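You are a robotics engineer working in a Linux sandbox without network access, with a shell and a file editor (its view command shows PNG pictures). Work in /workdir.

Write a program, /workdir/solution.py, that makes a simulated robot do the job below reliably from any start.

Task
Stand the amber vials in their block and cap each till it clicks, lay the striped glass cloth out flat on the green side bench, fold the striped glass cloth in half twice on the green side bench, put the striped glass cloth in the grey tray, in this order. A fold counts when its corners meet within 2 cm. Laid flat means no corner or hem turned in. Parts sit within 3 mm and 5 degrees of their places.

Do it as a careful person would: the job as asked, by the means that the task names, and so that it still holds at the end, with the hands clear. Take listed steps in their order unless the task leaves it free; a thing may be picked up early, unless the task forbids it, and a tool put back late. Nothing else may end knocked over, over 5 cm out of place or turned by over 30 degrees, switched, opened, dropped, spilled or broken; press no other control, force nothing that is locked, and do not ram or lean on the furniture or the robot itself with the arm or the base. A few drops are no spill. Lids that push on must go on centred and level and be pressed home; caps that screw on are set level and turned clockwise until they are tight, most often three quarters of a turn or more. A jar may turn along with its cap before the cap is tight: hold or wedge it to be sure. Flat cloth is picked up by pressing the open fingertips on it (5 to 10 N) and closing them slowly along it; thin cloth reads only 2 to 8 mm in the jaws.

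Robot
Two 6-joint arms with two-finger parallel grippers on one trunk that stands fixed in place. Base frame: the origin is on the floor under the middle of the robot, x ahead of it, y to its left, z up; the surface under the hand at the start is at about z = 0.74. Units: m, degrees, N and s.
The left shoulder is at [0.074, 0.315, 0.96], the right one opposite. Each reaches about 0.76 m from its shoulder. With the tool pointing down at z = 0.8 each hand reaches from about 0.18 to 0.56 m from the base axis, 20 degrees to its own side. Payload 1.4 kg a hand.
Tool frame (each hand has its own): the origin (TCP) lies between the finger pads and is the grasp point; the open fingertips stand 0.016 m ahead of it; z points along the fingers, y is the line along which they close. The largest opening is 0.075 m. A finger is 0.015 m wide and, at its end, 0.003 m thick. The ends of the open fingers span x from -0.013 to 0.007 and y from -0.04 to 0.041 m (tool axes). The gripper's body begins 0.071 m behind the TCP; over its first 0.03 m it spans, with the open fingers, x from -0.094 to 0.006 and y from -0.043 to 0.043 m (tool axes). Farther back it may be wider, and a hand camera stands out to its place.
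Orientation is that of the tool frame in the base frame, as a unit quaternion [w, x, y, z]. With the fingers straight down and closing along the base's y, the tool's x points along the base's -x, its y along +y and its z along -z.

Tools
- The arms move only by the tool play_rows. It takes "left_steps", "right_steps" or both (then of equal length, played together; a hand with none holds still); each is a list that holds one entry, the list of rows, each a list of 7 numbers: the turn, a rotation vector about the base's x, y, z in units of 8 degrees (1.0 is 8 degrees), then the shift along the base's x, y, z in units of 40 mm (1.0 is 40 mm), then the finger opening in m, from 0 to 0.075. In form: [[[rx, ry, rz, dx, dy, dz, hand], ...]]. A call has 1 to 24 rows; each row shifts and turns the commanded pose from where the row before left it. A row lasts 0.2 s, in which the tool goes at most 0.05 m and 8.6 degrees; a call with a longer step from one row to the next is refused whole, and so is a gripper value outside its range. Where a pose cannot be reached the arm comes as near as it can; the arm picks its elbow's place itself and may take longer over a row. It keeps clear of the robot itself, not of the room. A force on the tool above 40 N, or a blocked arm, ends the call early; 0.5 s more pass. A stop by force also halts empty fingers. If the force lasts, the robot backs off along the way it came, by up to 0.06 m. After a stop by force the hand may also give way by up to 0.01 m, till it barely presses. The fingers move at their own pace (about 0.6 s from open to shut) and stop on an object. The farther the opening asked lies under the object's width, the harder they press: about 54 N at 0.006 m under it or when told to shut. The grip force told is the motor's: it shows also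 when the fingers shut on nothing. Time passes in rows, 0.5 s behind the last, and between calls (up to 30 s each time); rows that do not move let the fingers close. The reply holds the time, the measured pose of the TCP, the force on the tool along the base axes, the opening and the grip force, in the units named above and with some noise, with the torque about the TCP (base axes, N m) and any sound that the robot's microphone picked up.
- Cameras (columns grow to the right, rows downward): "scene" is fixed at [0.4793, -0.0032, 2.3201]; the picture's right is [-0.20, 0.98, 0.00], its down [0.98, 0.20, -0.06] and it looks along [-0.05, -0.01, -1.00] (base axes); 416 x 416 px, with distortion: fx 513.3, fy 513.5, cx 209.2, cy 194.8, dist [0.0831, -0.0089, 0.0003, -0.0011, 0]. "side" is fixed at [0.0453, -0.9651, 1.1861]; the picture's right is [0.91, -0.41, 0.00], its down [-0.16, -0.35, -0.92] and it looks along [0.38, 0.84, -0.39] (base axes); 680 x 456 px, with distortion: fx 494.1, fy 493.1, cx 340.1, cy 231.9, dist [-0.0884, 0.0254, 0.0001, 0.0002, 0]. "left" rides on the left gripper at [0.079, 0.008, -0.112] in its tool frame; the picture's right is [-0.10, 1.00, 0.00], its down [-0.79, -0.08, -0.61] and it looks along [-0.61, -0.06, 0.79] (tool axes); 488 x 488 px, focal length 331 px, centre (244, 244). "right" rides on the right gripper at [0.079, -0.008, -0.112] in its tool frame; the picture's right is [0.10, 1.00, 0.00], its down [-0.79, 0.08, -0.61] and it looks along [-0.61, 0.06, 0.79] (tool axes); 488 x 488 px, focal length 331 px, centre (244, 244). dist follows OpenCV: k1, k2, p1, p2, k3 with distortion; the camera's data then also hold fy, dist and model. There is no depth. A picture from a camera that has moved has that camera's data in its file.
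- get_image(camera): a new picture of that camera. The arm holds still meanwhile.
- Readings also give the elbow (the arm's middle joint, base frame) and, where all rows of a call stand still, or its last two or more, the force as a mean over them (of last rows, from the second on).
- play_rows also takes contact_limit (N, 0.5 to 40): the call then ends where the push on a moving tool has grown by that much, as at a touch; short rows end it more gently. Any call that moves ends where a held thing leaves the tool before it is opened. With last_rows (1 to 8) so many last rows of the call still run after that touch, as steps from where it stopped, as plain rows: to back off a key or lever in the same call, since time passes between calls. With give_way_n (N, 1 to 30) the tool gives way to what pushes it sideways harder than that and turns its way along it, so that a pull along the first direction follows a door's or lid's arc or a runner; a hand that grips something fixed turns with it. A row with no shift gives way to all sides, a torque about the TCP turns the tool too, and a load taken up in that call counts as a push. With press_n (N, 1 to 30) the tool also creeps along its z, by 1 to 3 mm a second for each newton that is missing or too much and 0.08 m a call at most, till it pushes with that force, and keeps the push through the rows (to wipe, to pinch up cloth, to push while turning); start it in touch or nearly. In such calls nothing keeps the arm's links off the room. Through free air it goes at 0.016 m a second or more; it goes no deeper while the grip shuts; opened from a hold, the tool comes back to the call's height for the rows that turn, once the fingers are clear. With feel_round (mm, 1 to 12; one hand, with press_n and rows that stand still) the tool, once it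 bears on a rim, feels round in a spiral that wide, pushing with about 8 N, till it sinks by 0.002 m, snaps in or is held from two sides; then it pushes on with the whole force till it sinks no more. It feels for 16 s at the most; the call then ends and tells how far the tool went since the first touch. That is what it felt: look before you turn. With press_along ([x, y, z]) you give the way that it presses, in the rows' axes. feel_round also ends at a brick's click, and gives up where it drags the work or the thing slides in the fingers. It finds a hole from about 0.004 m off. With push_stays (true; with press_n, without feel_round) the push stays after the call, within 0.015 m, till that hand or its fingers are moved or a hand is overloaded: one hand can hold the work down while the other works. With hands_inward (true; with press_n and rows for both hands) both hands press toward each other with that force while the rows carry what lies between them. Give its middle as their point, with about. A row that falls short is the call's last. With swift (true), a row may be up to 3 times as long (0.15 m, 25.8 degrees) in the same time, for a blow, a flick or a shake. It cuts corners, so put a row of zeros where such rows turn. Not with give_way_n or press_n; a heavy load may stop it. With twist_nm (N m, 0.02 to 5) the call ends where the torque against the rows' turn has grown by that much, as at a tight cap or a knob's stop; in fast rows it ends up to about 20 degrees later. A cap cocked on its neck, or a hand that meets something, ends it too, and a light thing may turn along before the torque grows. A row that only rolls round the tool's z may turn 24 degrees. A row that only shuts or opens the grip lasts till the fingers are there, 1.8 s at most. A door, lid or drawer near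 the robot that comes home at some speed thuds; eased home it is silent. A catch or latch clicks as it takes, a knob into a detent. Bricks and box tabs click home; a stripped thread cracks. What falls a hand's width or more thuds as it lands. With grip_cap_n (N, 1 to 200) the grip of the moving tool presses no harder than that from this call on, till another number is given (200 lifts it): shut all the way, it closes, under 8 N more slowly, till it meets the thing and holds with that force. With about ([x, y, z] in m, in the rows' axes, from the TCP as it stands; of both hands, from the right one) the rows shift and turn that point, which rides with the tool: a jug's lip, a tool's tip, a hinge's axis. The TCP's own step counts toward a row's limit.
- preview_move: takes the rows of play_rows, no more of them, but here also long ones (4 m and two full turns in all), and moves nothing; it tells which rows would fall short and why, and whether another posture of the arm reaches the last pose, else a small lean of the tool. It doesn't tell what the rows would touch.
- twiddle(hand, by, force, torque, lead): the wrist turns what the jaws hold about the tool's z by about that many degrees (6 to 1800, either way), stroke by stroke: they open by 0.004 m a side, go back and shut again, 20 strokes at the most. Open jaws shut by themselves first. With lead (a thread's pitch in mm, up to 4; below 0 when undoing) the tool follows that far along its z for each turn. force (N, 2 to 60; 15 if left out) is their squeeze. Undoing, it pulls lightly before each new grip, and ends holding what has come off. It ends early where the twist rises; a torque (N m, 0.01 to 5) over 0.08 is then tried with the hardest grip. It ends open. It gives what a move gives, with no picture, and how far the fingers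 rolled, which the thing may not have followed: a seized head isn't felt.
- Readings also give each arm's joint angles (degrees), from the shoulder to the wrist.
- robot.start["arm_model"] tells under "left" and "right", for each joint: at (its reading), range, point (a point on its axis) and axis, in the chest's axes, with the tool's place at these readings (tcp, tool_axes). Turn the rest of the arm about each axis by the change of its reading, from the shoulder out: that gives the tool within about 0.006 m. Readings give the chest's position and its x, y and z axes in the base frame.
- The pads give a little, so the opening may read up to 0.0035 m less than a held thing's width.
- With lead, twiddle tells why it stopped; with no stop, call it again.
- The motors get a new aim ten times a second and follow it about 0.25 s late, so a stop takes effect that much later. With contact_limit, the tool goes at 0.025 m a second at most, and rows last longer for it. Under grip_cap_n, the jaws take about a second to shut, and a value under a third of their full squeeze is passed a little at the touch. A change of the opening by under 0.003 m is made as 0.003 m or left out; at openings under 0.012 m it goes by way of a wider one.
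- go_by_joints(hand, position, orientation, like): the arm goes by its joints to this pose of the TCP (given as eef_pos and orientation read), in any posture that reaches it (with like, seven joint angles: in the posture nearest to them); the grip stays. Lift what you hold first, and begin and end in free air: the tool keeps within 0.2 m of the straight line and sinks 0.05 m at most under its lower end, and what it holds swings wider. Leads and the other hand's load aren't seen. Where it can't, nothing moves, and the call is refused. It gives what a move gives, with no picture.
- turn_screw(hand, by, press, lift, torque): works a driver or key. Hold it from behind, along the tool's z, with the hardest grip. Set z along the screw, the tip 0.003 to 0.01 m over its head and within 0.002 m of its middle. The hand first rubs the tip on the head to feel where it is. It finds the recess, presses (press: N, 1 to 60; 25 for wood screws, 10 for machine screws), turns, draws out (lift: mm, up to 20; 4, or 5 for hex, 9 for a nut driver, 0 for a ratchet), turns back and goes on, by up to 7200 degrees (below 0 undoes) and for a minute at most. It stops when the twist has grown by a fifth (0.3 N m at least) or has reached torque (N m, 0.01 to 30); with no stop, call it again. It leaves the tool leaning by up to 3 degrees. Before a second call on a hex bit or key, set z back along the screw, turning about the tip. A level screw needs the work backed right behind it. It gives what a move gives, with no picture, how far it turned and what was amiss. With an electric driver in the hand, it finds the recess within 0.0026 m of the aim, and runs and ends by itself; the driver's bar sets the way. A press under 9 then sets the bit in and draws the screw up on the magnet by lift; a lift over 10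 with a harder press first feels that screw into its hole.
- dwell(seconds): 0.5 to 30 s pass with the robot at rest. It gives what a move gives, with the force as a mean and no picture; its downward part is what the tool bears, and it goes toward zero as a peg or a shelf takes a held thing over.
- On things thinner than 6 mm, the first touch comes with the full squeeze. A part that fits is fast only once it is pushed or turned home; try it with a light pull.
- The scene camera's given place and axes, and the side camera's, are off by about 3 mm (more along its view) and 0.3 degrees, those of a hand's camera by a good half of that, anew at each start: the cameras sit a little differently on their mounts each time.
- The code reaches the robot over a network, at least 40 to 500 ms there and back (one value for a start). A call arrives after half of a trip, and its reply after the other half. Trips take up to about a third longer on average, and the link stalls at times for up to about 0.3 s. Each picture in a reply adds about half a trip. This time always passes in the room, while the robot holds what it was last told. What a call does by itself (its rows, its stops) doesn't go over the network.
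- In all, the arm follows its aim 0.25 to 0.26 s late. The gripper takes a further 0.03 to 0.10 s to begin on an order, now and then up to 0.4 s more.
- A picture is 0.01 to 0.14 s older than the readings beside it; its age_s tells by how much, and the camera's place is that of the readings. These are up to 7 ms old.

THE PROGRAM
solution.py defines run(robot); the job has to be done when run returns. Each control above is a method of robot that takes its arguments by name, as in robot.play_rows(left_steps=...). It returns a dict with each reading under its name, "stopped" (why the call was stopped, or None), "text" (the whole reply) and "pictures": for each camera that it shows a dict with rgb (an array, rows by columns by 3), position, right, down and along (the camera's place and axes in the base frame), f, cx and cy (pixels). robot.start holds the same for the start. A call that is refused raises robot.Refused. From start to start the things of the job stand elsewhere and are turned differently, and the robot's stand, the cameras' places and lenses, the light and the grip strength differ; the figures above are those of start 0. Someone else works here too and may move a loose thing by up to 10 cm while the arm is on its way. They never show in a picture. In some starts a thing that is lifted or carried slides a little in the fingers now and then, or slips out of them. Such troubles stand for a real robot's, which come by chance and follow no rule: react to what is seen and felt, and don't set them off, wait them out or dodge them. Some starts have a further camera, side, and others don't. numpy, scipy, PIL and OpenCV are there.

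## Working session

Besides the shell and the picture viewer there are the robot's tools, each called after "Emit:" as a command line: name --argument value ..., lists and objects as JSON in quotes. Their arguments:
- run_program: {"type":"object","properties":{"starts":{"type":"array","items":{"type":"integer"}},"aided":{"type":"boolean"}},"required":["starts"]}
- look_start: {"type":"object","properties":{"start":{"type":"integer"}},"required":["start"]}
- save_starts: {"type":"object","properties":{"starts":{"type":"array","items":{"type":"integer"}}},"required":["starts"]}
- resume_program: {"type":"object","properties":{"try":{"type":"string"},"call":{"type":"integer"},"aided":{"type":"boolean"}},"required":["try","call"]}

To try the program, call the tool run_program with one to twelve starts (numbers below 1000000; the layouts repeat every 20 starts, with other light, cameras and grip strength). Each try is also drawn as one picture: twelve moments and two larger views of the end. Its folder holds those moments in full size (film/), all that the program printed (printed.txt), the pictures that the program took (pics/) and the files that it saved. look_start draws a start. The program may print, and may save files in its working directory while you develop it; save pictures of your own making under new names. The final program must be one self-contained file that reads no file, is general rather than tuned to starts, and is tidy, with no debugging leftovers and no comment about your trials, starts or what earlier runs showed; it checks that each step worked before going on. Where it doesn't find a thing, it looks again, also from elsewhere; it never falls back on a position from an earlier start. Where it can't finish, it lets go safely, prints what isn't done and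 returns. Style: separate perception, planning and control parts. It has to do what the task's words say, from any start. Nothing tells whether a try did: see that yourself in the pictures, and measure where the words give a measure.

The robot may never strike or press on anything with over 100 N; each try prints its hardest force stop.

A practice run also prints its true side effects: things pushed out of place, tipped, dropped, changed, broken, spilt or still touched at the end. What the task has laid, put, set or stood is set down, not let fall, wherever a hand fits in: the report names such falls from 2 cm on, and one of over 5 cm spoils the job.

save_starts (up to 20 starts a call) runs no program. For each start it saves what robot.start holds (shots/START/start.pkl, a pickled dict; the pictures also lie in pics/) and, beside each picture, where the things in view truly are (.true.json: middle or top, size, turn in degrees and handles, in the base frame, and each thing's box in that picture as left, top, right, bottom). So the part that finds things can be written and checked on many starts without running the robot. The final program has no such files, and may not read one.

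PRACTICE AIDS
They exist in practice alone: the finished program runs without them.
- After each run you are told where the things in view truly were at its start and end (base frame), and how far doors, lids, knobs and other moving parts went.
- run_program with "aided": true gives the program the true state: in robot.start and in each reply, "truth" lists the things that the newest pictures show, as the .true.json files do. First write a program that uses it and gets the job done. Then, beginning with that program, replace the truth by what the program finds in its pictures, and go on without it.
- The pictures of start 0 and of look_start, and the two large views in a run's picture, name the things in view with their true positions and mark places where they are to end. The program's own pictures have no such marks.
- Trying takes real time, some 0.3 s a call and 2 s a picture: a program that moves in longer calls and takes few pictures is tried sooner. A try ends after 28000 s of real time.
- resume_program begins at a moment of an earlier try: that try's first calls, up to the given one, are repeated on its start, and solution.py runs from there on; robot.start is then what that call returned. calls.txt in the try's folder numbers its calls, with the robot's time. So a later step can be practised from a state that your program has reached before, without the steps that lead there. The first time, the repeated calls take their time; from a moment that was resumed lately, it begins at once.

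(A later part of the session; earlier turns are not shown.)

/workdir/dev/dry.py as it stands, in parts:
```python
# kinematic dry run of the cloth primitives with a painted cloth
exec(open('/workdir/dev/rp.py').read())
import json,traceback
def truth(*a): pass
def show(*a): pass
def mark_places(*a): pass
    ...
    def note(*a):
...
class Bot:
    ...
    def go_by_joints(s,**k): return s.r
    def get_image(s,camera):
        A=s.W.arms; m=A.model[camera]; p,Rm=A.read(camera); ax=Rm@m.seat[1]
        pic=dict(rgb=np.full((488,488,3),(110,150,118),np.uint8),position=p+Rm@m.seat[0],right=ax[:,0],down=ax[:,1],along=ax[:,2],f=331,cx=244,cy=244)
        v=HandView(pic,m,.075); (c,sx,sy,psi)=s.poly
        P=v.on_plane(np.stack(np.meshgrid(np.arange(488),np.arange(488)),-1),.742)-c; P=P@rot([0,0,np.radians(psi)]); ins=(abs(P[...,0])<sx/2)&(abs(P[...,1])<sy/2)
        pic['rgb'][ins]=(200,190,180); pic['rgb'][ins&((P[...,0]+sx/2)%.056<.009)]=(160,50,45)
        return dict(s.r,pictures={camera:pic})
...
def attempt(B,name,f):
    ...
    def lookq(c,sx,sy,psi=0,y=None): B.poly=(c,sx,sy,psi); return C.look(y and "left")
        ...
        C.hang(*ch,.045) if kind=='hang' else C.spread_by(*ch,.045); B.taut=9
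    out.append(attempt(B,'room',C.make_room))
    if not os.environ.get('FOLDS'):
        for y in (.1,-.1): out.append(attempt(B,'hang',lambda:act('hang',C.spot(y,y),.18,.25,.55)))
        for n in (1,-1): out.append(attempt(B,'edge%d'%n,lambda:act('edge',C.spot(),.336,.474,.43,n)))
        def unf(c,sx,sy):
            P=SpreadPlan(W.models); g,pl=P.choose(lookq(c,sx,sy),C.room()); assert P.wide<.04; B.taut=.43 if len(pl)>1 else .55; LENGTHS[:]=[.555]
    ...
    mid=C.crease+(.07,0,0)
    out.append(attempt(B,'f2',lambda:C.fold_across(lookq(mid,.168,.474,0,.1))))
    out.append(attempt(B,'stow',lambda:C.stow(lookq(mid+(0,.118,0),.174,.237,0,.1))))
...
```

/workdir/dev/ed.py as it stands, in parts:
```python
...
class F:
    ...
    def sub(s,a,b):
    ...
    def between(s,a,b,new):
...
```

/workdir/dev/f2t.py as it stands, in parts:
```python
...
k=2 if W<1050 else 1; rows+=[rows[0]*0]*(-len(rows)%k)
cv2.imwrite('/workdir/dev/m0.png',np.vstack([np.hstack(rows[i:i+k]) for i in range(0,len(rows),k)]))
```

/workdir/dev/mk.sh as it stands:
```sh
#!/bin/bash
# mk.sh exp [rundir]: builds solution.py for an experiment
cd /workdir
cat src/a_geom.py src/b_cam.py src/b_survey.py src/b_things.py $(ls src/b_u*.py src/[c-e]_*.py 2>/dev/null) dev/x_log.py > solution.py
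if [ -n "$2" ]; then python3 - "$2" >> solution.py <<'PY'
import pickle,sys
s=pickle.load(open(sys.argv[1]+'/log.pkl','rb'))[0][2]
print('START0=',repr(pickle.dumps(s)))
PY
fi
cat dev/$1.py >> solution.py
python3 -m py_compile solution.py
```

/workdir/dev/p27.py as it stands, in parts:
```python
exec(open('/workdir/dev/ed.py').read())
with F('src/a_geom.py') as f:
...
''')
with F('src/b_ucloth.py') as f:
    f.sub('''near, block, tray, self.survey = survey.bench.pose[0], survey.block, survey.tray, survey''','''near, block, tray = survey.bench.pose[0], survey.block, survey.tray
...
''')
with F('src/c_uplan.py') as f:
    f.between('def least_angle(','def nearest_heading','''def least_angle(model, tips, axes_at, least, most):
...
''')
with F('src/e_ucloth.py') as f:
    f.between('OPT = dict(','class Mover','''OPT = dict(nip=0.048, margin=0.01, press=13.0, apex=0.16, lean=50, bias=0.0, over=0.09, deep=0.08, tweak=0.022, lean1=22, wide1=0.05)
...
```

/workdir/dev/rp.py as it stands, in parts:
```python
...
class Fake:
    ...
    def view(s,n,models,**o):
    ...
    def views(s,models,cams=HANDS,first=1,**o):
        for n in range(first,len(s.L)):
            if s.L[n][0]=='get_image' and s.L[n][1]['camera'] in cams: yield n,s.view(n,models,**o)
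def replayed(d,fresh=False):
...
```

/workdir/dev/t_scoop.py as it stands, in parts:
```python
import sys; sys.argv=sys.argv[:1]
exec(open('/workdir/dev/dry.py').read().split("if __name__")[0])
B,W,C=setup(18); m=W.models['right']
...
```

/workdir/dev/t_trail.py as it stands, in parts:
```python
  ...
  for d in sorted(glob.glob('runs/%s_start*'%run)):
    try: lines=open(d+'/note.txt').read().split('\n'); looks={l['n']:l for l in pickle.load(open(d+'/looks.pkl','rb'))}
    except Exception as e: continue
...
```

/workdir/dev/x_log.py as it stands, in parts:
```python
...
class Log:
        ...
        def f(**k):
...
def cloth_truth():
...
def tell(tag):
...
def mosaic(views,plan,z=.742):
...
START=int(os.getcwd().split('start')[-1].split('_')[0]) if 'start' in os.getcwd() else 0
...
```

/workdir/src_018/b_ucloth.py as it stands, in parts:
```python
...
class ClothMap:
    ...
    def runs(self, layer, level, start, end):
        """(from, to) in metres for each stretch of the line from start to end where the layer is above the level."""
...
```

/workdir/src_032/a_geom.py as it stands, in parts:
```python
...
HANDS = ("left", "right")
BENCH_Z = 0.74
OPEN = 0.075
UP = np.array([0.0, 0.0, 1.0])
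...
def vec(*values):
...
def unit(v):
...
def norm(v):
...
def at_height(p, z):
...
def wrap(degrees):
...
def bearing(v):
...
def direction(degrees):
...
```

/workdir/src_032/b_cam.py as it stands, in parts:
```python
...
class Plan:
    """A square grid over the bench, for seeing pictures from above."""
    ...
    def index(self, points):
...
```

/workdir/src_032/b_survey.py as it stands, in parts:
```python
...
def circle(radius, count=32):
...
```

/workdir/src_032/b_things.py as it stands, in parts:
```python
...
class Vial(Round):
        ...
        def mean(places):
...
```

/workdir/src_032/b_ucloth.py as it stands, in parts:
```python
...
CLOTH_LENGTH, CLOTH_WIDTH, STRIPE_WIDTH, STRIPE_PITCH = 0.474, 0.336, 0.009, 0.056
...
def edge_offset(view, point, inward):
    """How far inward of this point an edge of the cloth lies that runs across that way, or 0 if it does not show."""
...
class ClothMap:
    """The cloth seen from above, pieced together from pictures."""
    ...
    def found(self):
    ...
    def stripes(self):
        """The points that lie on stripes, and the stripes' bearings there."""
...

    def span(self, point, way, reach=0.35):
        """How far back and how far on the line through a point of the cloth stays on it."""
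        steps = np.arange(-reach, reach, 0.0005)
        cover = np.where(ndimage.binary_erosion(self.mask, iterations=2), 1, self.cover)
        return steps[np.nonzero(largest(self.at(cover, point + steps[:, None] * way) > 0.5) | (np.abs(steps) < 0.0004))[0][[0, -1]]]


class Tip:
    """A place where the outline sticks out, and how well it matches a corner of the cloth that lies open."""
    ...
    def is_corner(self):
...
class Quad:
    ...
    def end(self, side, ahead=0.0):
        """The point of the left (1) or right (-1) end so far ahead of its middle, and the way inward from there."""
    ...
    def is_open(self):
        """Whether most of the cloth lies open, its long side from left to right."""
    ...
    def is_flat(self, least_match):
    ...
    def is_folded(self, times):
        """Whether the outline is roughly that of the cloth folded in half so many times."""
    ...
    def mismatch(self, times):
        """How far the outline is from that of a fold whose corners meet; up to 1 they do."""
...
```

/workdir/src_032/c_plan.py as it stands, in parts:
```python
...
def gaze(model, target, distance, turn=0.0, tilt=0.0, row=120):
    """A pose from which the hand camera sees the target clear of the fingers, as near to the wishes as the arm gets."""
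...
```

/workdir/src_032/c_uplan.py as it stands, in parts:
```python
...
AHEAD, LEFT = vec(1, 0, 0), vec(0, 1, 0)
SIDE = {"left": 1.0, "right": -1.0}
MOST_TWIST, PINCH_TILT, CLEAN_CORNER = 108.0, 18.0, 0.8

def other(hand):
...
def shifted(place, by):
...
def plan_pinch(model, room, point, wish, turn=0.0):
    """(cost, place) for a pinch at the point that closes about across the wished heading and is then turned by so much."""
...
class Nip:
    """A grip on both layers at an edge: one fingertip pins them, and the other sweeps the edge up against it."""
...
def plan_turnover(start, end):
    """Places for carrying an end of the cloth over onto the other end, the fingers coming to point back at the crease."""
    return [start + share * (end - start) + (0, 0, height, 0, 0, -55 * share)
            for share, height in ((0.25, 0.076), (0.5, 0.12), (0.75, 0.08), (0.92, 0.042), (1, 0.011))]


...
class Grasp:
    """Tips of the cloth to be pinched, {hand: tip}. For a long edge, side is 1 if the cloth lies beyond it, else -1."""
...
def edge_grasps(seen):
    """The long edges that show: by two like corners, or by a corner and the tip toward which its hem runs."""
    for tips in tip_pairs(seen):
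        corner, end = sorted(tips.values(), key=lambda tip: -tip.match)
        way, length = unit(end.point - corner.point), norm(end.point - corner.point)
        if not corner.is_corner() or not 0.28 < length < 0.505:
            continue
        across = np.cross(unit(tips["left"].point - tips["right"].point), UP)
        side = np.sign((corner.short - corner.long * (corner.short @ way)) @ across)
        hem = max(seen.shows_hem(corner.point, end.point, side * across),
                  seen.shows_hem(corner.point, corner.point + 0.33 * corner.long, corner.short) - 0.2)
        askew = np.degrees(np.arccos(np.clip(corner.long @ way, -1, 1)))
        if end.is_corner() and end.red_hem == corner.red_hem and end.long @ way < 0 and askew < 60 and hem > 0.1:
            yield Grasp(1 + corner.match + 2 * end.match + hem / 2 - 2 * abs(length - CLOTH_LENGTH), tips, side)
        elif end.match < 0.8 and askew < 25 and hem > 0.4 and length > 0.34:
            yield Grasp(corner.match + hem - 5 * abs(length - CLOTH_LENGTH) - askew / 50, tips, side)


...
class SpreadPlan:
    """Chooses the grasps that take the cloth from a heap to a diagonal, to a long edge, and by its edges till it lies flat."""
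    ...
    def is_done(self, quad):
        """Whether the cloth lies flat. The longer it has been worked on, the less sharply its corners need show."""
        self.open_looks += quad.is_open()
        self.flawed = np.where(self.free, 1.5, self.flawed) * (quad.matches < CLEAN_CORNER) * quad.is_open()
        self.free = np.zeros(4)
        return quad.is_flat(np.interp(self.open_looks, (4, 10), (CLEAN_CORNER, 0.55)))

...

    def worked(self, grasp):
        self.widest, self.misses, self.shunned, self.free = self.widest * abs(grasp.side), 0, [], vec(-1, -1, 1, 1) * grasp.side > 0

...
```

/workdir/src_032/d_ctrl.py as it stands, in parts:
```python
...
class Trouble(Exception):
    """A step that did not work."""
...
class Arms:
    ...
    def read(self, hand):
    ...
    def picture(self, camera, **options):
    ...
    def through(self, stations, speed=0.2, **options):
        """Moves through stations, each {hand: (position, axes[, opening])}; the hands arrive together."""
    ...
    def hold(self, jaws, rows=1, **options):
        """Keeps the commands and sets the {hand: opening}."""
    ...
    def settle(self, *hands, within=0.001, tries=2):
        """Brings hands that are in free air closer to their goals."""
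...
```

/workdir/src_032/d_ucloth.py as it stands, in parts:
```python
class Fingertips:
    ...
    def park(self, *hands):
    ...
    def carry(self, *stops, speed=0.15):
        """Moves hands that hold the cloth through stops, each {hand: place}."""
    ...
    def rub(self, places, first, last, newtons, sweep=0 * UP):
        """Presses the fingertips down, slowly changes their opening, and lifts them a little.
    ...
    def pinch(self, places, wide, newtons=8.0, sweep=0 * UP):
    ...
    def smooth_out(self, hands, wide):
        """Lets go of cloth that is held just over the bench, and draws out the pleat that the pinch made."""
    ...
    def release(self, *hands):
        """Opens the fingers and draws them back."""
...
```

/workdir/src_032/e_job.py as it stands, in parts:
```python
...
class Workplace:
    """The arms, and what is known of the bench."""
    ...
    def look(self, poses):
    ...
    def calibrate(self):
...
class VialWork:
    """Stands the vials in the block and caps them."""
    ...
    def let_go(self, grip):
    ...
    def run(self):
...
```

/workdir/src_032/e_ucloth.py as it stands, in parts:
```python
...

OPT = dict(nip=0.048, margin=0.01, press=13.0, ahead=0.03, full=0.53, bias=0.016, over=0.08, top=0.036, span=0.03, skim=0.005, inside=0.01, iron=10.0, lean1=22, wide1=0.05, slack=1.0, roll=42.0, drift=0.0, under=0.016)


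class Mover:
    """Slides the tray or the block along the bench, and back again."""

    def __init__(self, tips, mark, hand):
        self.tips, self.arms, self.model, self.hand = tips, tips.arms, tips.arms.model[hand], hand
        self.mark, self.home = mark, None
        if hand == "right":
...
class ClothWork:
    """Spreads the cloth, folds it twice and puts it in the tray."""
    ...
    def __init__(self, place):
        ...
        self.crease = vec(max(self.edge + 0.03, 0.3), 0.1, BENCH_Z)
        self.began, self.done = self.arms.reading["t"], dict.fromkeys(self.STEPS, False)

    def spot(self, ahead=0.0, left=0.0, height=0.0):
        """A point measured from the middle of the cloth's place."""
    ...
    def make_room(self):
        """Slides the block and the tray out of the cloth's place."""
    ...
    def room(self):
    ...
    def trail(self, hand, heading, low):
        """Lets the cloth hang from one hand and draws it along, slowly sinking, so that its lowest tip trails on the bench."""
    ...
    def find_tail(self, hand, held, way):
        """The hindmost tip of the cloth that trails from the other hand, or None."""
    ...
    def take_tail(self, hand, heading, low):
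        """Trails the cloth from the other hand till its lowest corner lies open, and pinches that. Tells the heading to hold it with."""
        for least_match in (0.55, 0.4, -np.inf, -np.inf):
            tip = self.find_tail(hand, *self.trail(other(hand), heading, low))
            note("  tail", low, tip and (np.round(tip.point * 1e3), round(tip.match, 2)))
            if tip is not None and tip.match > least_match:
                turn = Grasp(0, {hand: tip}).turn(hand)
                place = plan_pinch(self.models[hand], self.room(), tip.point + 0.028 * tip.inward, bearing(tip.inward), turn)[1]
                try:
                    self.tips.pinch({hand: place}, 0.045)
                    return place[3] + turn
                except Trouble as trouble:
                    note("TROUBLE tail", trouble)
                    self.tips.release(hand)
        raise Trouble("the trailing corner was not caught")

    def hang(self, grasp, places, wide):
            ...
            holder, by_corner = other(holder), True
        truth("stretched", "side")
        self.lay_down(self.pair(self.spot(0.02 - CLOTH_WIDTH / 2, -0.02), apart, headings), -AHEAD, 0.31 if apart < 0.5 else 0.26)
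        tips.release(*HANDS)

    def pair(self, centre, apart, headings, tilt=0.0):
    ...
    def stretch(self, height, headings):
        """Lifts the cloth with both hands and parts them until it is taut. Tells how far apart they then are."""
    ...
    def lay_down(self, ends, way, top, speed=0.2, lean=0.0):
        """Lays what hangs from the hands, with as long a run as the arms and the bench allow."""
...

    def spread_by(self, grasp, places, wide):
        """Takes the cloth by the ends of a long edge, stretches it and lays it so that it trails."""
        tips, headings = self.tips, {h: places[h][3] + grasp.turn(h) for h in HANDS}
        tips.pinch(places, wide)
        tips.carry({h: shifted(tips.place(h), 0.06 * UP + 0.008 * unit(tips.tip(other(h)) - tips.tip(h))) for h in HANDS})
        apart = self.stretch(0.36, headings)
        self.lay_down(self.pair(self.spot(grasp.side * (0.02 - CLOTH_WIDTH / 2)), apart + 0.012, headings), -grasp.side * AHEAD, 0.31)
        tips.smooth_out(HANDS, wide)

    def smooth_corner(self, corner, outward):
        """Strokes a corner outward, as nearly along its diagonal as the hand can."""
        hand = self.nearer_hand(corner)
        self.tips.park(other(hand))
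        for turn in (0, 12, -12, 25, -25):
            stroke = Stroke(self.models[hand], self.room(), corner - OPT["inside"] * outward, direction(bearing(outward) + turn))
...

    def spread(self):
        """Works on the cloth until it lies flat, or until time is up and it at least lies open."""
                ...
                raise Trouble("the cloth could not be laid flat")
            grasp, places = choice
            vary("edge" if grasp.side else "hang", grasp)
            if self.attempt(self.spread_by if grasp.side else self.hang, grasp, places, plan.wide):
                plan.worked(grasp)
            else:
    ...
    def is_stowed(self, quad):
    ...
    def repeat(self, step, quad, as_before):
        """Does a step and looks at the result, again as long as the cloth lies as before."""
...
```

```bash
cd /workdir; cat > dev/t_scene.py <<'E'
exec(open('/workdir/dev/rp.py').read())
ims=[]
for s in sys.argv[1:]:
    d='/workdir/runs/032_start'+s; W,R=replayed(d); LK=pickle.load(open(d+'/looks.pkl','rb'))[-1]
    W.survey.tray.pose=pickle.load(open(d+'/looks.pkl','rb'))[1]['tray']; W.survey.block.pose=LK['block']
    for n in [n for n in range(250,len(R.L)) if R.L[n][0]=='get_image' and R.L[n][1]['camera']=='scene'][-5:-2] or []:
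        v=R.view(n,W.models); m=ClothMap([v],W.survey)
        b=m.stripes[1] if m.found() else np.zeros(0)
        print(s,n,'area %.2f'%m.area,len(b),np.round(np.exp(2j*np.radians(b)).mean(),2) if len(b) else None, 'red99 %.2f'%np.percentile(m.red[m.cover>.5],97))
        ims.append(np.hstack([v.rgb[:,:,::-1],cv2.resize(np.dstack([m.mask*120,m.mask*120,(m.red>.25)*255]).astype(np.uint8),(416,416))]))
cv2.imwrite('dev/m0.png',np.vstack([np.hstack(ims[i:i+2]) for i in range(0,min(len(ims)//2*2,6),2)]))
E
for s in 520 521 522 523 524 525 526 527 528 529 530 531; do echo -n "$s:$(ls runs/032_start$s/pics | grep -c scene.png) "; done; echo; time python3 dev/t_scene.py 520 521 522 523 526 527 528 529 530 531
```

```text
520:3 521:3 522:3 523:3 524:4 525:3 526:3 527:3 528:3 529:4 530:3 531:4 Traceback (most recent call last):
  File "/workdir/dev/t_scene.py", line 11, in <module>
    cv2.imwrite('dev/m0.png',np.vstack([np.hstack(ims[i:i+2]) for i in range(0,min(len(ims)//2*2,6),2)]))
                             ~~~~~~~~~^^^^^^^^^^^^^^^^^^^^^^^^^^^^^^^^^^^^^^^^^^^^^^^^^^^^^^^^^^^^^^^^^^
    return _nx.concatenate(arrs, 0, dtype=dtype, casting=casting)
           ~~~~~~~~~~~~~~~^^^^^^^^^^^^^^^^^^^^^^^^^^^^^^^^^^^^^^^
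ValueError: need at least one array to concatenate

real	1m4.490s
user	1m1.811s
sys	0m2.640s
```

```bash
cd /workdir; sed -i 's/\[-5:-2\] or \[\]/[-1:]/' dev/t_scene.py; time python3 dev/t_scene.py 520 521 522 523 526 527 528 529 530 531
```

```text
520 511 area 0.59 743 (-0.98+0.17j) red99 0.24
521 458 area 0.00 0 None red99 -0.01
522 386 area 0.43 804 (-1+0.02j) red99 0.31
523 427 area 0.47 713 (-1+0.01j) red99 0.25
526 604 area 0.52 706 (-0.98-0.17j) red99 0.28
527 392 area 0.47 817 (-1+0.02j) red99 0.31
528 639 area 0.37 559 (-0.97+0.04j) red99 0.28
529 482 area 0.60 311 (-0.97+0.04j) red99 0.03
530 498 area 0.40 537 (-0.99-0j) red99 0.22
531 616 area 0.37 654 (-0.93-0.17j) red99 0.29
real	0m16.592s
user	0m15.828s
sys	0m0.901s
```

View /workdir/dev/m0.png

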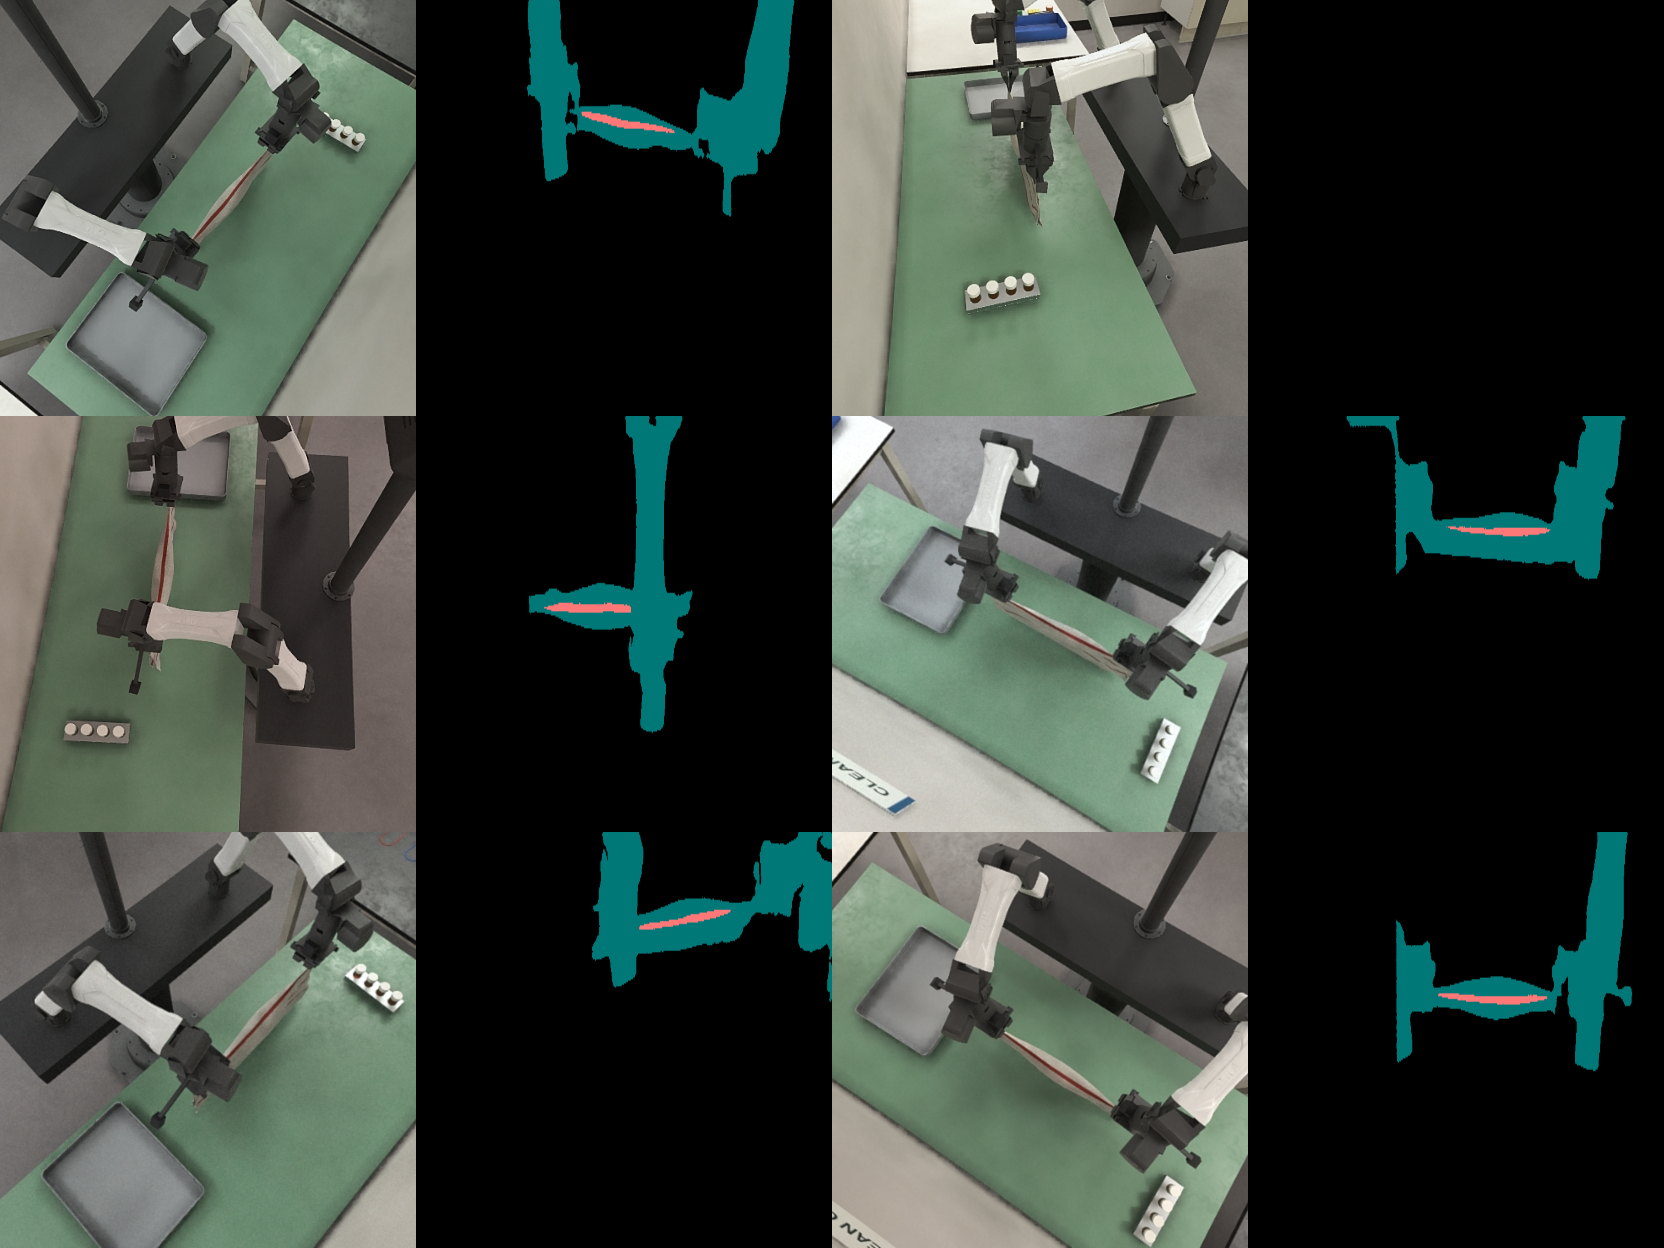

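```bash
cd /workdir; cat > /tmp/ed1.py <<'E'
exec(open('/workdir/dev/ed.py').read())
with F('src/e_ucloth.py') as f:
    f.between('OPT = dict(','\n\n\nclass Mover','OPT = dict(nip=0.06, margin=0.01, press=13.0, ahead=0.0, full=0.485, bias=0.008, over=0.08, top=0.036, span=0.03, skim=0.005, inside=0.01, iron=10.0, lean1=22, wide1=0.05, slack=1.0, roll=58.0, drift=0.005, under=0.016,\n           path=((0.25, 0.076, 25), (0.5, 0.12, 60), (0.72, 0.1, 85), (0.92, 0.045, 62), (1, 0.011, 55)))')
    f.sub('''        for least_match in (0.55, 0.4, -np.inf, -np.inf):
            tip = self.find_tail(hand, *self.trail(other(hand), heading, low))''','''        for least_match, held_with in ((0.4, heading), (-np.inf, 0.0), (-np.inf, heading), (-np.inf, 0.0)):
            tip = self.find_tail(hand, *self.trail(other(hand), held_with, low))''')
    f.sub('''                turn = Grasp(0, {hand: tip}).turn(hand)
                place = plan_pinch(self.models[hand], self.room(), tip.point + 0.028 * tip.inward, bearing(tip.inward), turn)[1]
                try:
                    self.tips.pinch({hand: place}, 0.045)
                    return place[3] + turn
                except Trouble as trouble:
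                    note("TROUBLE tail", trouble)
                    self.tips.release(hand)
        raise Trouble("the trailing corner was not caught")
''','''                taken_with = self.take_tip(hand, tip, tip.inward)
                if taken_with is not None:
                    return taken_with
        raise Trouble("the trailing corner was not caught")

    def take_tip(self, hand, tip, way):
        """Pinches a tip while the other hand holds on. Tells the heading that turns this way toward that hand, or None."""
        turn = wrap(-90 * SIDE[hand] - bearing(way))
        place = plan_pinch(self.models[hand], self.room(), tip.point + 0.028 * tip.inward, bearing(tip.inward), turn)[1]
        try:
            self.tips.pinch({hand: place}, 0.045)
        except Trouble as trouble:
            note("TROUBLE tip", trouble)
            self.tips.release(hand)
            return None
        return place[3] + turn

    def take_upper_hem(self, headings):
        """From the two ends of the laid diagonal, changes one hand over to the far end of the long hem that lies on top.

        Tells the headings to hold that hem with, or None if the corner was not caught."""
        tips, holder = self.tips, ClothMap([self.arms.picture("scene")], self.survey).upper_hem_holder()
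        hand, held = other(holder), at_height(tips.tip(holder), BENCH_Z)
        note("  keep", holder)
        tips.release(hand)
        for _ in range(2):
            views = self.views({hand: held + 0.42 * direction(-57 * SIDE[holder])}, 6)
            seen = ClothMap(views, self.survey); show(seen, "apex", views)
            corner = seen.end_of_upper_hem(held)
            note("  apex", corner and (np.round(corner.point * 1e3), round(corner.match, 2)))
            taken_with = None if corner is None else self.take_tip(hand, corner, corner.long)
            if taken_with is not None:
                return {hand: taken_with, holder: headings[holder] - 40 * SIDE[holder]}
        tips.release(holder)
        return None
''')
    f.sub('''        truth("stretched", "side")
''','')
    f.sub('''0.31 if apart < 0.5 else 0.26)
        tips.release(*HANDS)
''','''0.31 if apart < 0.47 else 0.26)
        headings = self.take_upper_hem(headings)
        if headings is not None:
            self.lay_by_hem(headings, -1, 0.045)
''')
    f.between('    def spread_by(self','    def smooth_corner','''    def spread_by(self, grasp, places, wide):
        self.tips.pinch(places, wide)
        self.lay_by_hem({h: places[h][3] + grasp.turn(h) for h in HANDS}, grasp.side, wide)

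    def lay_by_hem(self, headings, side, wide):
        """Stretches the long hem that is held, and lays the cloth so that it trails beyond it (side 1) or before it (-1)."""
        tips = self.tips
        tips.carry({h: shifted(tips.place(h), 0.06 * UP + 0.008 * unit(tips.tip(other(h)) - tips.tip(h))) for h in HANDS})
        apart = self.stretch(0.36, headings)
        self.lay_down(self.pair(self.spot(side * (0.02 - CLOTH_WIDTH / 2)), apart + 0.012, headings), -side * AHEAD, 0.31)
        tips.smooth_out(HANDS, wide)
        self.trailed = side

''')
    f.sub('''            grasp, places = choice
''','''            (grasp, places), self.trailed = choice, 0
''')
    f.sub('plan.worked(grasp)','plan.worked(grasp, self.trailed)')
    f.sub('''self.began, self.done = self.arms.reading["t"], dict.fromkeys(self.STEPS, False)''','''self.began, self.done, self.trailed = self.arms.reading["t"], dict.fromkeys(self.STEPS, False), 0''')
with F('src/c_uplan.py') as f:
    f.sub('''    def worked(self, grasp):
        self.widest, self.misses, self.shunned, self.free = self.widest * abs(grasp.side), 0, [], vec(-1, -1, 1, 1) * grasp.side > 0''','''    def worked(self, grasp, trailed):
        self.widest, self.misses, self.shunned, self.free = self.widest * abs(grasp.side), 0, [], vec(-1, -1, 1, 1) * trailed > 0''')
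    f.sub('Grasp(1 + corner.match + 2 * end.match + hem / 2 - 2 * abs(length - CLOTH_LENGTH), tips, side)','Grasp(0.4 + corner.match + 3 * end.match + hem / 2 - 5 * min(abs(length - CLOTH_LENGTH), 0.05), tips, side)')
    f.sub('np.interp(self.open_looks, (4, 10), (CLEAN_CORNER, 0.55))','np.interp(self.open_looks, (2, 7), (CLEAN_CORNER, 0.55))')
    f.sub('108.0, 18.0, 0.8','108.0, 18.0, 0.77')
    f.sub('''    return [start + share * (end - start) + (0, 0, height, 0, 0, -55 * share)
            for share, height in ((0.25, 0.076), (0.5, 0.12), (0.75, 0.08), (0.92, 0.042), (1, 0.011))]''','''    return [start + share * (end - start) + (0, 0, height, 0, 0, -roll) for share, height, roll in OPT["path"]]''')
with F('src/b_ucloth.py') as f:
    f.sub('''    def span(self, point, way''','''    def upper_hem_holder(self):
        """For a cloth laid doubled along a diagonal from left to right: the hand to which the upper long hem runs."""
        return "right" if self.found() and np.sin(np.radians(2 * self.stripes[1])).sum() > 0 else "left"

    def end_of_upper_hem(self, start):
        """The open corner of the upper layer whose long hem comes from this point, or None."""
        corners = [tip for tip in (self.tips if self.found() else []) if tip.is_corner() and norm(start - tip.point) > 0.33
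                   and tip.long @ unit(start - tip.point) > 0.9 and np.cos(np.radians(2 * (self.stripes[1] - bearing(tip.long)))).sum() > 0]
        return max(corners, key=lambda tip: tip.match, default=None)

    def span(self, point, way''')
E
python3 /tmp/ed1.py; cat dev/ed.py; sed -n '/def hang/,/def pair/p' src/e_ucloth.py; grep -n "^def gaze" -A22 src/c_plan.py; grep -n "^def lookout" -A8 src/c_plan.py
```

```text
# tiny editing helpers
class F:
    def __init__(s,p): s.p='/workdir/'+p; s.s=open(s.p).read()
    def sub(s,a,b):
        assert s.s.count(a)>=1,a
        s.s=s.s.replace(a,b); return s
    def between(s,a,b,new):
        i=s.s.index(a); j=s.s.index(b,i) if b else len(s.s); s.s=s.s[:i]+new+s.s[j:]; return s
    def __enter__(s): return s
    def __exit__(s,t,*a):
        if t is None: open(s.p,'w').write(s.s)
    def hang(self, grasp, places, wide):
        """Pinches the cloth, passes it from hand to hand by its lowest tip till two opposite corners are held, and lays it."""
        tips, (holder,) = self.tips, places
        headings, by_corner = {holder: places[holder][3] + grasp.turn(holder)}, grasp.tips[holder].match > 0.35
        tips.park(other(holder))
        tips.pinch(places, wide + 0.005)
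        for passes_left in (2, 1, 0):
            headings[other(holder)] = self.take_tail(other(holder), headings[holder], 0.42 if by_corner else 0.34)
            apart = self.stretch(0.42, headings)
            if apart > OPT["full"] or not passes_left:
                break
            tips.carry(self.pair(self.spot(-0.03, 0, 0.5), 0.24, headings))
            tips.release(holder)
            holder, by_corner = other(holder), True
        self.lay_down(self.pair(self.spot(0.02 - CLOTH_WIDTH / 2, -0.02), apart, headings), -AHEAD, 0.31 if apart < 0.47 else 0.26)
        headings = self.take_upper_hem(headings)
        if headings is not None:
            self.lay_by_hem(headings, -1, 0.045)

    def pair(self, centre, apart, headings, tilt=0.0):
45:def gaze(model, target, distance, turn=0.0, tilt=0.0, row=120):
46-    """A pose from which the hand camera sees the target clear of the fingers, as near to the wishes as the arm gets."""
47-    sight = model.seat[1] @ unit([0, (row - 244) / 331, 1])
48-    options = [(abs(t - tilt) + 0.3 * abs(a - turn), t, a) for t in range(-20, 61, 4) for a in turn + np.arange(-90, 91, 15)]
49-    for _, t, a in sorted(options):
50-        R = tool_axes(model.radial(target) + a, t)
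51-        p = target - R @ (distance * sight + model.seat[0])
52-        if p[2] > BENCH_Z + 0.10 and model.margin(p, R) > 3 and model.distance(p) > 0.17:
53-            return p, R
54-    return None
55-
56-
57-def hand_cloud(model, opening):
58-    """Points on the fingers, the gripper's body, the wrist and the camera, in the tool's axes."""
59-    corners = gripper_slabs(opening).reshape(-1, 2, 2, 2, 3)
60-    steps = [np.array([(1 - s, s) for s in np.linspace(0, 1, n)]) for n in (4, 5, 2)]
61-    points = np.einsum("ai,bj,ck,nijkx->nabcx", *steps, corners).reshape(-1, 3)
62-    wrist = [circle(0.036, 10)[0] + (0, 0, z) for z in (-0.1, -0.13, -0.16)]
63-    camera = model.seat[0] + np.array(np.meshgrid(*[(-0.013, 0.013)] * 3)).reshape(3, -1).T
64-    rod = np.linspace(model.seat[0], (0.02, 0, model.seat[0][2]), 5) + (0, 0, 0.008)
65-    return np.vstack([points, *wrist, camera, rod])
66-
67-
39:def lookout(model, outward, heading):
40-    """A high pose near the arm's base, turned this many degrees to the arm's own side."""
41-    side = np.sign(model.base[1])
42-    return at_height(model.base, 1.0) + 0.22 * direction(side * outward), tool_axes(side * heading, 5)
43-
44-
45-def gaze(model, target, distance, turn=0.0, tilt=0.0, row=120):
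46-    """A pose from which the hand camera sees the target clear of the fingers, as near to the wishes as the arm gets."""
47-    sight = model.seat[1] @ unit([0, (row - 244) / 331, 1])
```

```bash
cd /workdir; cat > dev/e33.py <<'E'
import traceback
RNG=np.random.default_rng(START)
class Late(Exception): pass
def now(): return [l[2]['t'] for l in _R[0].log if l[2].get('t') is not None][-1]
LIMIT=[1e9]
PATHS=dict(A=((.25,.076,14),(.5,.12,28),(.75,.08,41),(.92,.042,51),(1,.011,55)),B=OPT['path'],
           C=((.08,.035,25),(.2,.05,65),(.35,.065,80),(.6,.09,80),(.8,.07,70),(.93,.04,58),(1,.011,55)))
NIPS=list(RNG.permutation([.048,.06,.072]))+list(RNG.permutation([.048,.06,.072]))*3; WAYS=list(RNG.permutation(list('BCBCA')))*4
def draw(real):
    w,p,a=float(NIPS.pop(0)),str(WAYS.pop(0)),float(RNG.choice([0,.015])); OPT.update(nip=w,path=PATHS[p],ahead=a); note('FOLD 2' if real else 'TRIAL',w,p,a)
def vary(tag,g):
    if tag=='stow': return note('STOW')
    if tag=='fold_lengthwise': return note('FOLD 1')
    if tag=='fold_across': return draw(True)
    if now()>LIMIT[0]: raise Late()
    if tag=='iron': return note('IRON',g)
    note('V',tag,dict(side=int(g.side),merit=round(float(g.merit),1),m=[round(float(t.match),2) for t in g.tips.values()]))
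def tell_quad(q): note('Q %.2f'%q.seen.area,np.round(q.sides*1e3),np.round(q.matches,2),'%.0f %.0f'%(q.bulge*1e3,q.dent*1e3),'flat' if q.is_flat(.8) else '')
_done=SpreadPlan.is_done
def is_done(self,quad):
    _done(self,quad); return quad.is_flat(np.interp(self.open_looks,(1,3,5),(.75,.6,.2))) or quad.is_open() and (now()>LIMIT[0]-100 or self.open_looks>5)
SpreadPlan.is_done=is_done
def trial(C,quad):
    draw(False)
    tips, hand, (edge, inward), (hem, back) = C.tips, "left", quad.end(-1, OPT["ahead"]), quad.end(1, OPT["ahead"])
    nip = Nip(C.models[hand], edge, inward)
    tips.pinch({hand: nip.place}, nip.wide, OPT["press"], nip.sweep)
    truth('nipped',hand)
    start = shifted(nip.place, nip.sweep)
    end = vec(*(hem + (nip.depth - OPT["bias"]) * back), bearing(-back) - 90, start[4], 0)
    note("  nip", np.round(edge * 1e3), np.round(hem * 1e3), np.round(start, 3), np.round(end, 3)); mark_places({0: end})
    *path, last = plan_turnover(start, end)
    tips.carry(*[{hand: place} for place in path], speed=0.11)
    C.arms.settle(hand, within=0.002)
    offset = edge_offset(C.arms.picture(hand), hem, back); tell('over'); note("  offset %.1f" % (offset * 1e3))
    tips.carry({hand: shifted(last, 0.5 * offset * back + 0.004 * AHEAD)}, speed=0.1)
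    C.arms.settle(hand, within=0.002); note("  at", np.round((tips.tip(hand) - end[:3]) * 1e3))
    for v in C.views({'right':at_height(hem+.23*back,BENCH_Z)},3):
        plan=Plan(hem[:2]-(.14,.3),hem[:2]+(.14,.06),.001); im=mosaic([v],plan)[:280,:360].copy(); T,c=cloth_truth()
        for k,p in enumerate([] if T is None else T): cv2.circle(im,tuple(np.clip(plan.index(p)[::-1],-99,1999).astype(int).tolist()),7,(0,255,255) if k in(1,2) else (255,0,255),1)
        cv2.imwrite('c%04d.jpg'%_R[0].n,im); tell('held')
    tips.park('right')
    tips.carry(*[{hand: place} for place in path[::-1]],{hand:shifted(start,.025*UP-.004*inward)},{hand:shifted(start,.01*UP-.012*inward)}, speed=0.12)
    tips.rub({hand:shifted(start,-.008*inward)},0.0,nip.wide,5.0,-nip.sweep)
def go(R):
    W=Workplace(R); W.calibrate()
    if not os.environ.get('DRY'): V=VialWork(W); V.run(); note('VIALS',V.filled,V.unclicked,now())
    cloth(ClothWork(W))
def cloth(C):
    C.TIME_ALLOWED=1e5; t0=now(); LIMIT[0]=t0+600; crashes=0; trials=4; quad=None
    try:
      while True:
        try:
            note('CYCLE',now()); C.make_room(); quad=C.spread()
            quad=C.repeat(C.fold_lengthwise,quad,lambda quad: quad.is_flat(0.55)); note('  mismatch %.2f'%quad.mismatch(1))
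            while trials and quad.is_folded(1) and now()<t0+620:
                trials-=1; C.attempt(trial,C,quad); quad=C.look('left'); note('  mismatch %.2f'%quad.mismatch(1))
            if quad.is_folded(1):
                quad=C.repeat(C.fold_across,quad,lambda quad: quad.is_folded(1) and quad.mismatch(1) < 1.5); note('  mismatch %.2f'%quad.mismatch(2))
            if now()>t0+570: break
            LIMIT[0]=now()+400
        except Late: raise
        except Trouble as t:
            note('TROUBLE',t); C.let_go()
            if now()>t0+600: break
        except Exception:
            note('CRASH',traceback.format_exc()); crashes+=1
            if crashes>3: break
            C.let_go()
      if quad is not None and quad.is_folded(2):
        quad=C.repeat(C.stow,quad,lambda quad: quad.is_folded(2) and not C.is_stowed(quad)); note('  mismatch %.2f'%quad.mismatch(2))
    except Late: pass
    for mover in (C.tray,C.block): note('BACK',mover.name,any(C.attempt(C.put_back,mover) for _ in range(2)))
    C.tips.park(*HANDS); truth('end',None)
E
python3 - <<'E'
s=open('/workdir/dev/dry.py').read()
s=s.replace('''    def get_image(s,camera):
''','''    def get_image(s,camera):
        if camera=='scene': return dict(s.r,pictures={camera:dict(rgb=np.full((416,416,3),(110,150,118),np.uint8),position=(.48,0,2.3),right=(0,1,0),down=(1,0,0),along=(0,0,-1),f=513,cx=208,cy=208)})
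''')
s=s.replace('''    out.append(attempt(B,'f2',''','''    if os.environ.get('TRIAL'):
        class _L: n=0
        _R=[_L]; START=1; tell=lambda *a:None; cloth_truth=lambda:(None,None); mosaic=lambda v,p:np.zeros((400,400,3),np.uint8); _v,_t,_d=vary,tell_quad,SpreadPlan.is_done
        exec(open('/workdir/dev/e33.py').read()); vary,tell_quad,SpreadPlan.is_done=_v,_t,_d; os.chdir('/tmp')
        for i in range(5): out.append(attempt(B,'\\ntrial'+WAYS[0],lambda:trial(C,lookq(mid,.168,.474,0,.1))))
    out.append(attempt(B,'f2',''')
s=s.replace('''    out.append(attempt(B,'room',C.make_room))
''','''    out.append(attempt(B,'room',C.make_room))
    def apex(self,held):
        t=copy.copy(self.tips[0]) if self.found() else Tip.__new__(Tip); t.point=held+.46*direction(-55); t.long=direction(125); t.short=direction(-145); t.inward=unit(t.long+t.short); t.match=.9; B.taut=.43; return t
    ClothMap.end_of_upper_hem=apex
''')
open('/workdir/dev/dry.py','w').write(s)
E
time (TRIAL=1 python3 dev/dry.py 18 > /tmp/d1.txt 2>&1 & TRIAL=1 python3 dev/dry.py 10 >/tmp/d2.txt 2>&1; wait); cat /tmp/d1.txt /tmp/d2.txt
```

```text
18 edge 0.29 mid 0.02  room 33s g352 t258 l20 | hang 115s g52 t219 l94 | hang 112s g53 t218 l94 | edge1 44s g174 t307 l69 | edge-1 44s g181 t218 l32 | unf1 48s g187 t219 l37 | unf2 125s g66 t148@/find188/view134:2/3 l83 | tw0 15s g268 t336 l16 | tw1 16s g412 t325 l8 | tw2 15s g422 t327 l29 | tw3 18s g467 t406 l29 | f1 33s g217 t263 l33 | 
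trialC 55s g148 t154@view134:12/13 l79 | 
trialB 48s g179 t207 l84 | 
trialC 52s g169 t207 l80 | 
trialA 49s g135 t155@view134:12/13 l57 | 
trialB 48s g187 t204 l84 | f2 30s g191 t210 l84 | stow 52s g192 t205 l58 | lookt 18s g387 t290 l24 | back 43s g382 t296 l21 
10 edge 0.19 mid 0.08  room 21s g352 t258 l36 | hang 122s g57 t185@1/trai181/lay171:6/7 l91 | hang 120s g58 t185@1/trai181/lay171:6/7 l91 | edge1 45s g165 t225 l67 | edge-1 43s g201 t203 l26 | unf1 42s g191 t203 l32 | unf2 120s g73 t95@/find188/view134:2/3 l79 | tw0 15s g265 t325 l15 | tw1 15s g364 t273 l8 | tw2 15s g387 t275 l22 | tw3 17s g438 t396 l22 | f1 33s g215 t227 l30 | 
trialC 55s g175 t188@look148/view134:6/7 l79 | 
trialB 48s g176 t188@look148/view134:6/7 l84 | 
trialC 52s g169 t188@look148/view134:6/7 l79 | 
trialA 49s g168 t188@look148/view134:6/7 l56 | 
trialB 48s g176 t188@:2/13 l84 | f2 30s g176 t188@look148/view134:6/7 l84 | stow 52s g176 t188@look148/view134:6/7 l58 | lookt 18s g391 t303 l24 | back 38s g345 t263 l35 
real	0m24.331s
user	0m45.667s
sys	0m1.770s
```

```bash
cd /workdir; python3 - <<'E'
s=open('/workdir/dev/e33.py').read()
s=s.replace('''    for v in C.views({'right':at_height(hem+.23*back,BENCH_Z)},3):
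''','''    pose=gaze(C.models['right'],at_height(hem+.22*back+.03*AHEAD,BENCH_Z),.42,0,0,110)
    if pose is not None:
        C.arms.through([{'right':pose}],speed=.22); C.arms.hold({'right':OPEN},rows=3); v=C.arms.picture('right')
''')
open('/workdir/dev/e33.py','w').write(s)
E
(TRIAL=1 FOLDS=1 python3 dev/dry.py 18 5 > /tmp/d1.txt 2>&1 & TRIAL=1 FOLDS=1 python3 dev/dry.py 10 3 >/tmp/d2.txt 2>&1; wait); cat /tmp/d1.txt /tmp/d2.txt | cut -c1-150; dev/mk.sh e33
```

```text
18 edge 0.29 mid 0.02  room 33s g352 t258 l20 | f1 34s g217 t264 l33 | 
trialC 57s g192 t211 l79 | 
trialB 48s g192 t211 l84 | 
trialC 52s g181 t210 l80 | 
trialA 48s g186 t210 l57 | 
trialB 47s g190 t210 l84 | f2 30s g190 t210 l84 | stow 53s g192 t205 l58 | lookt 18s g387 t290 l24 | back 43s g382 t296 l21 
5 edge 0.14 mid 0.02  room 35s g352 t258 l20 | f1 34s g213 t251 l29 | 
trialC 57s g176 t189@look148/view134:6/7 l79 | 
trialB 48s g176 t189@look148/view134:6/7 l84 | 
trialC 52s g176 t188@look148/view134:6/7 l75 | 
trialA 48s g176 t188@look148/view134:6/7 l57 | 
trialB 47s g176 t188@look148/view134:6/7 l84 | f2 30s g176 t188@look148/view134:6/7 l84 | stow 52s g176 t188@look148/view134:6/7 l58 | lookt 18s g389 
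10 edge 0.19 mid 0.08  room 21s g352 t258 l36 | f1 34s g211 t228 l36 | 
trialC 57s g176 t189@look148/view134:6/7 l79 | 
trialB 48s g176 t188@look148/view134:6/7 l84 | 
trialC 52s g176 t188@look148/view134:6/7 l79 | 
trialA 49s g176 t188@look148/view134:6/7 l57 | 
trialB 47s g176 t188@look148/view134:6/7 l84 | f2 30s g176 t188@look148/view134:6/7 l84 | stow 52s g176 t188@look148/view134:6/7 l58 | lookt 18s g389 
3 edge 0.24 mid 0.02  room 35s g352 t258 l20 | f1 34s g213 t251 l29 | 
trialC 57s g176 t189@look148/view134:6/7 l79 | 
trialB 48s g176 t189@look148/view134:6/7 l84 | 
trialC 52s g176 t188@look148/view134:6/7 l75 | 
trialA 48s g176 t188@look148/view134:6/7 l57 | 
trialB 47s g176 t188@look148/view134:6/7 l84 | f2 30s g176 t188@look148/view134:6/7 l84 | stow 52s g176 t188@look148/view134:6/7 l58 | lookt 18s g389 
```

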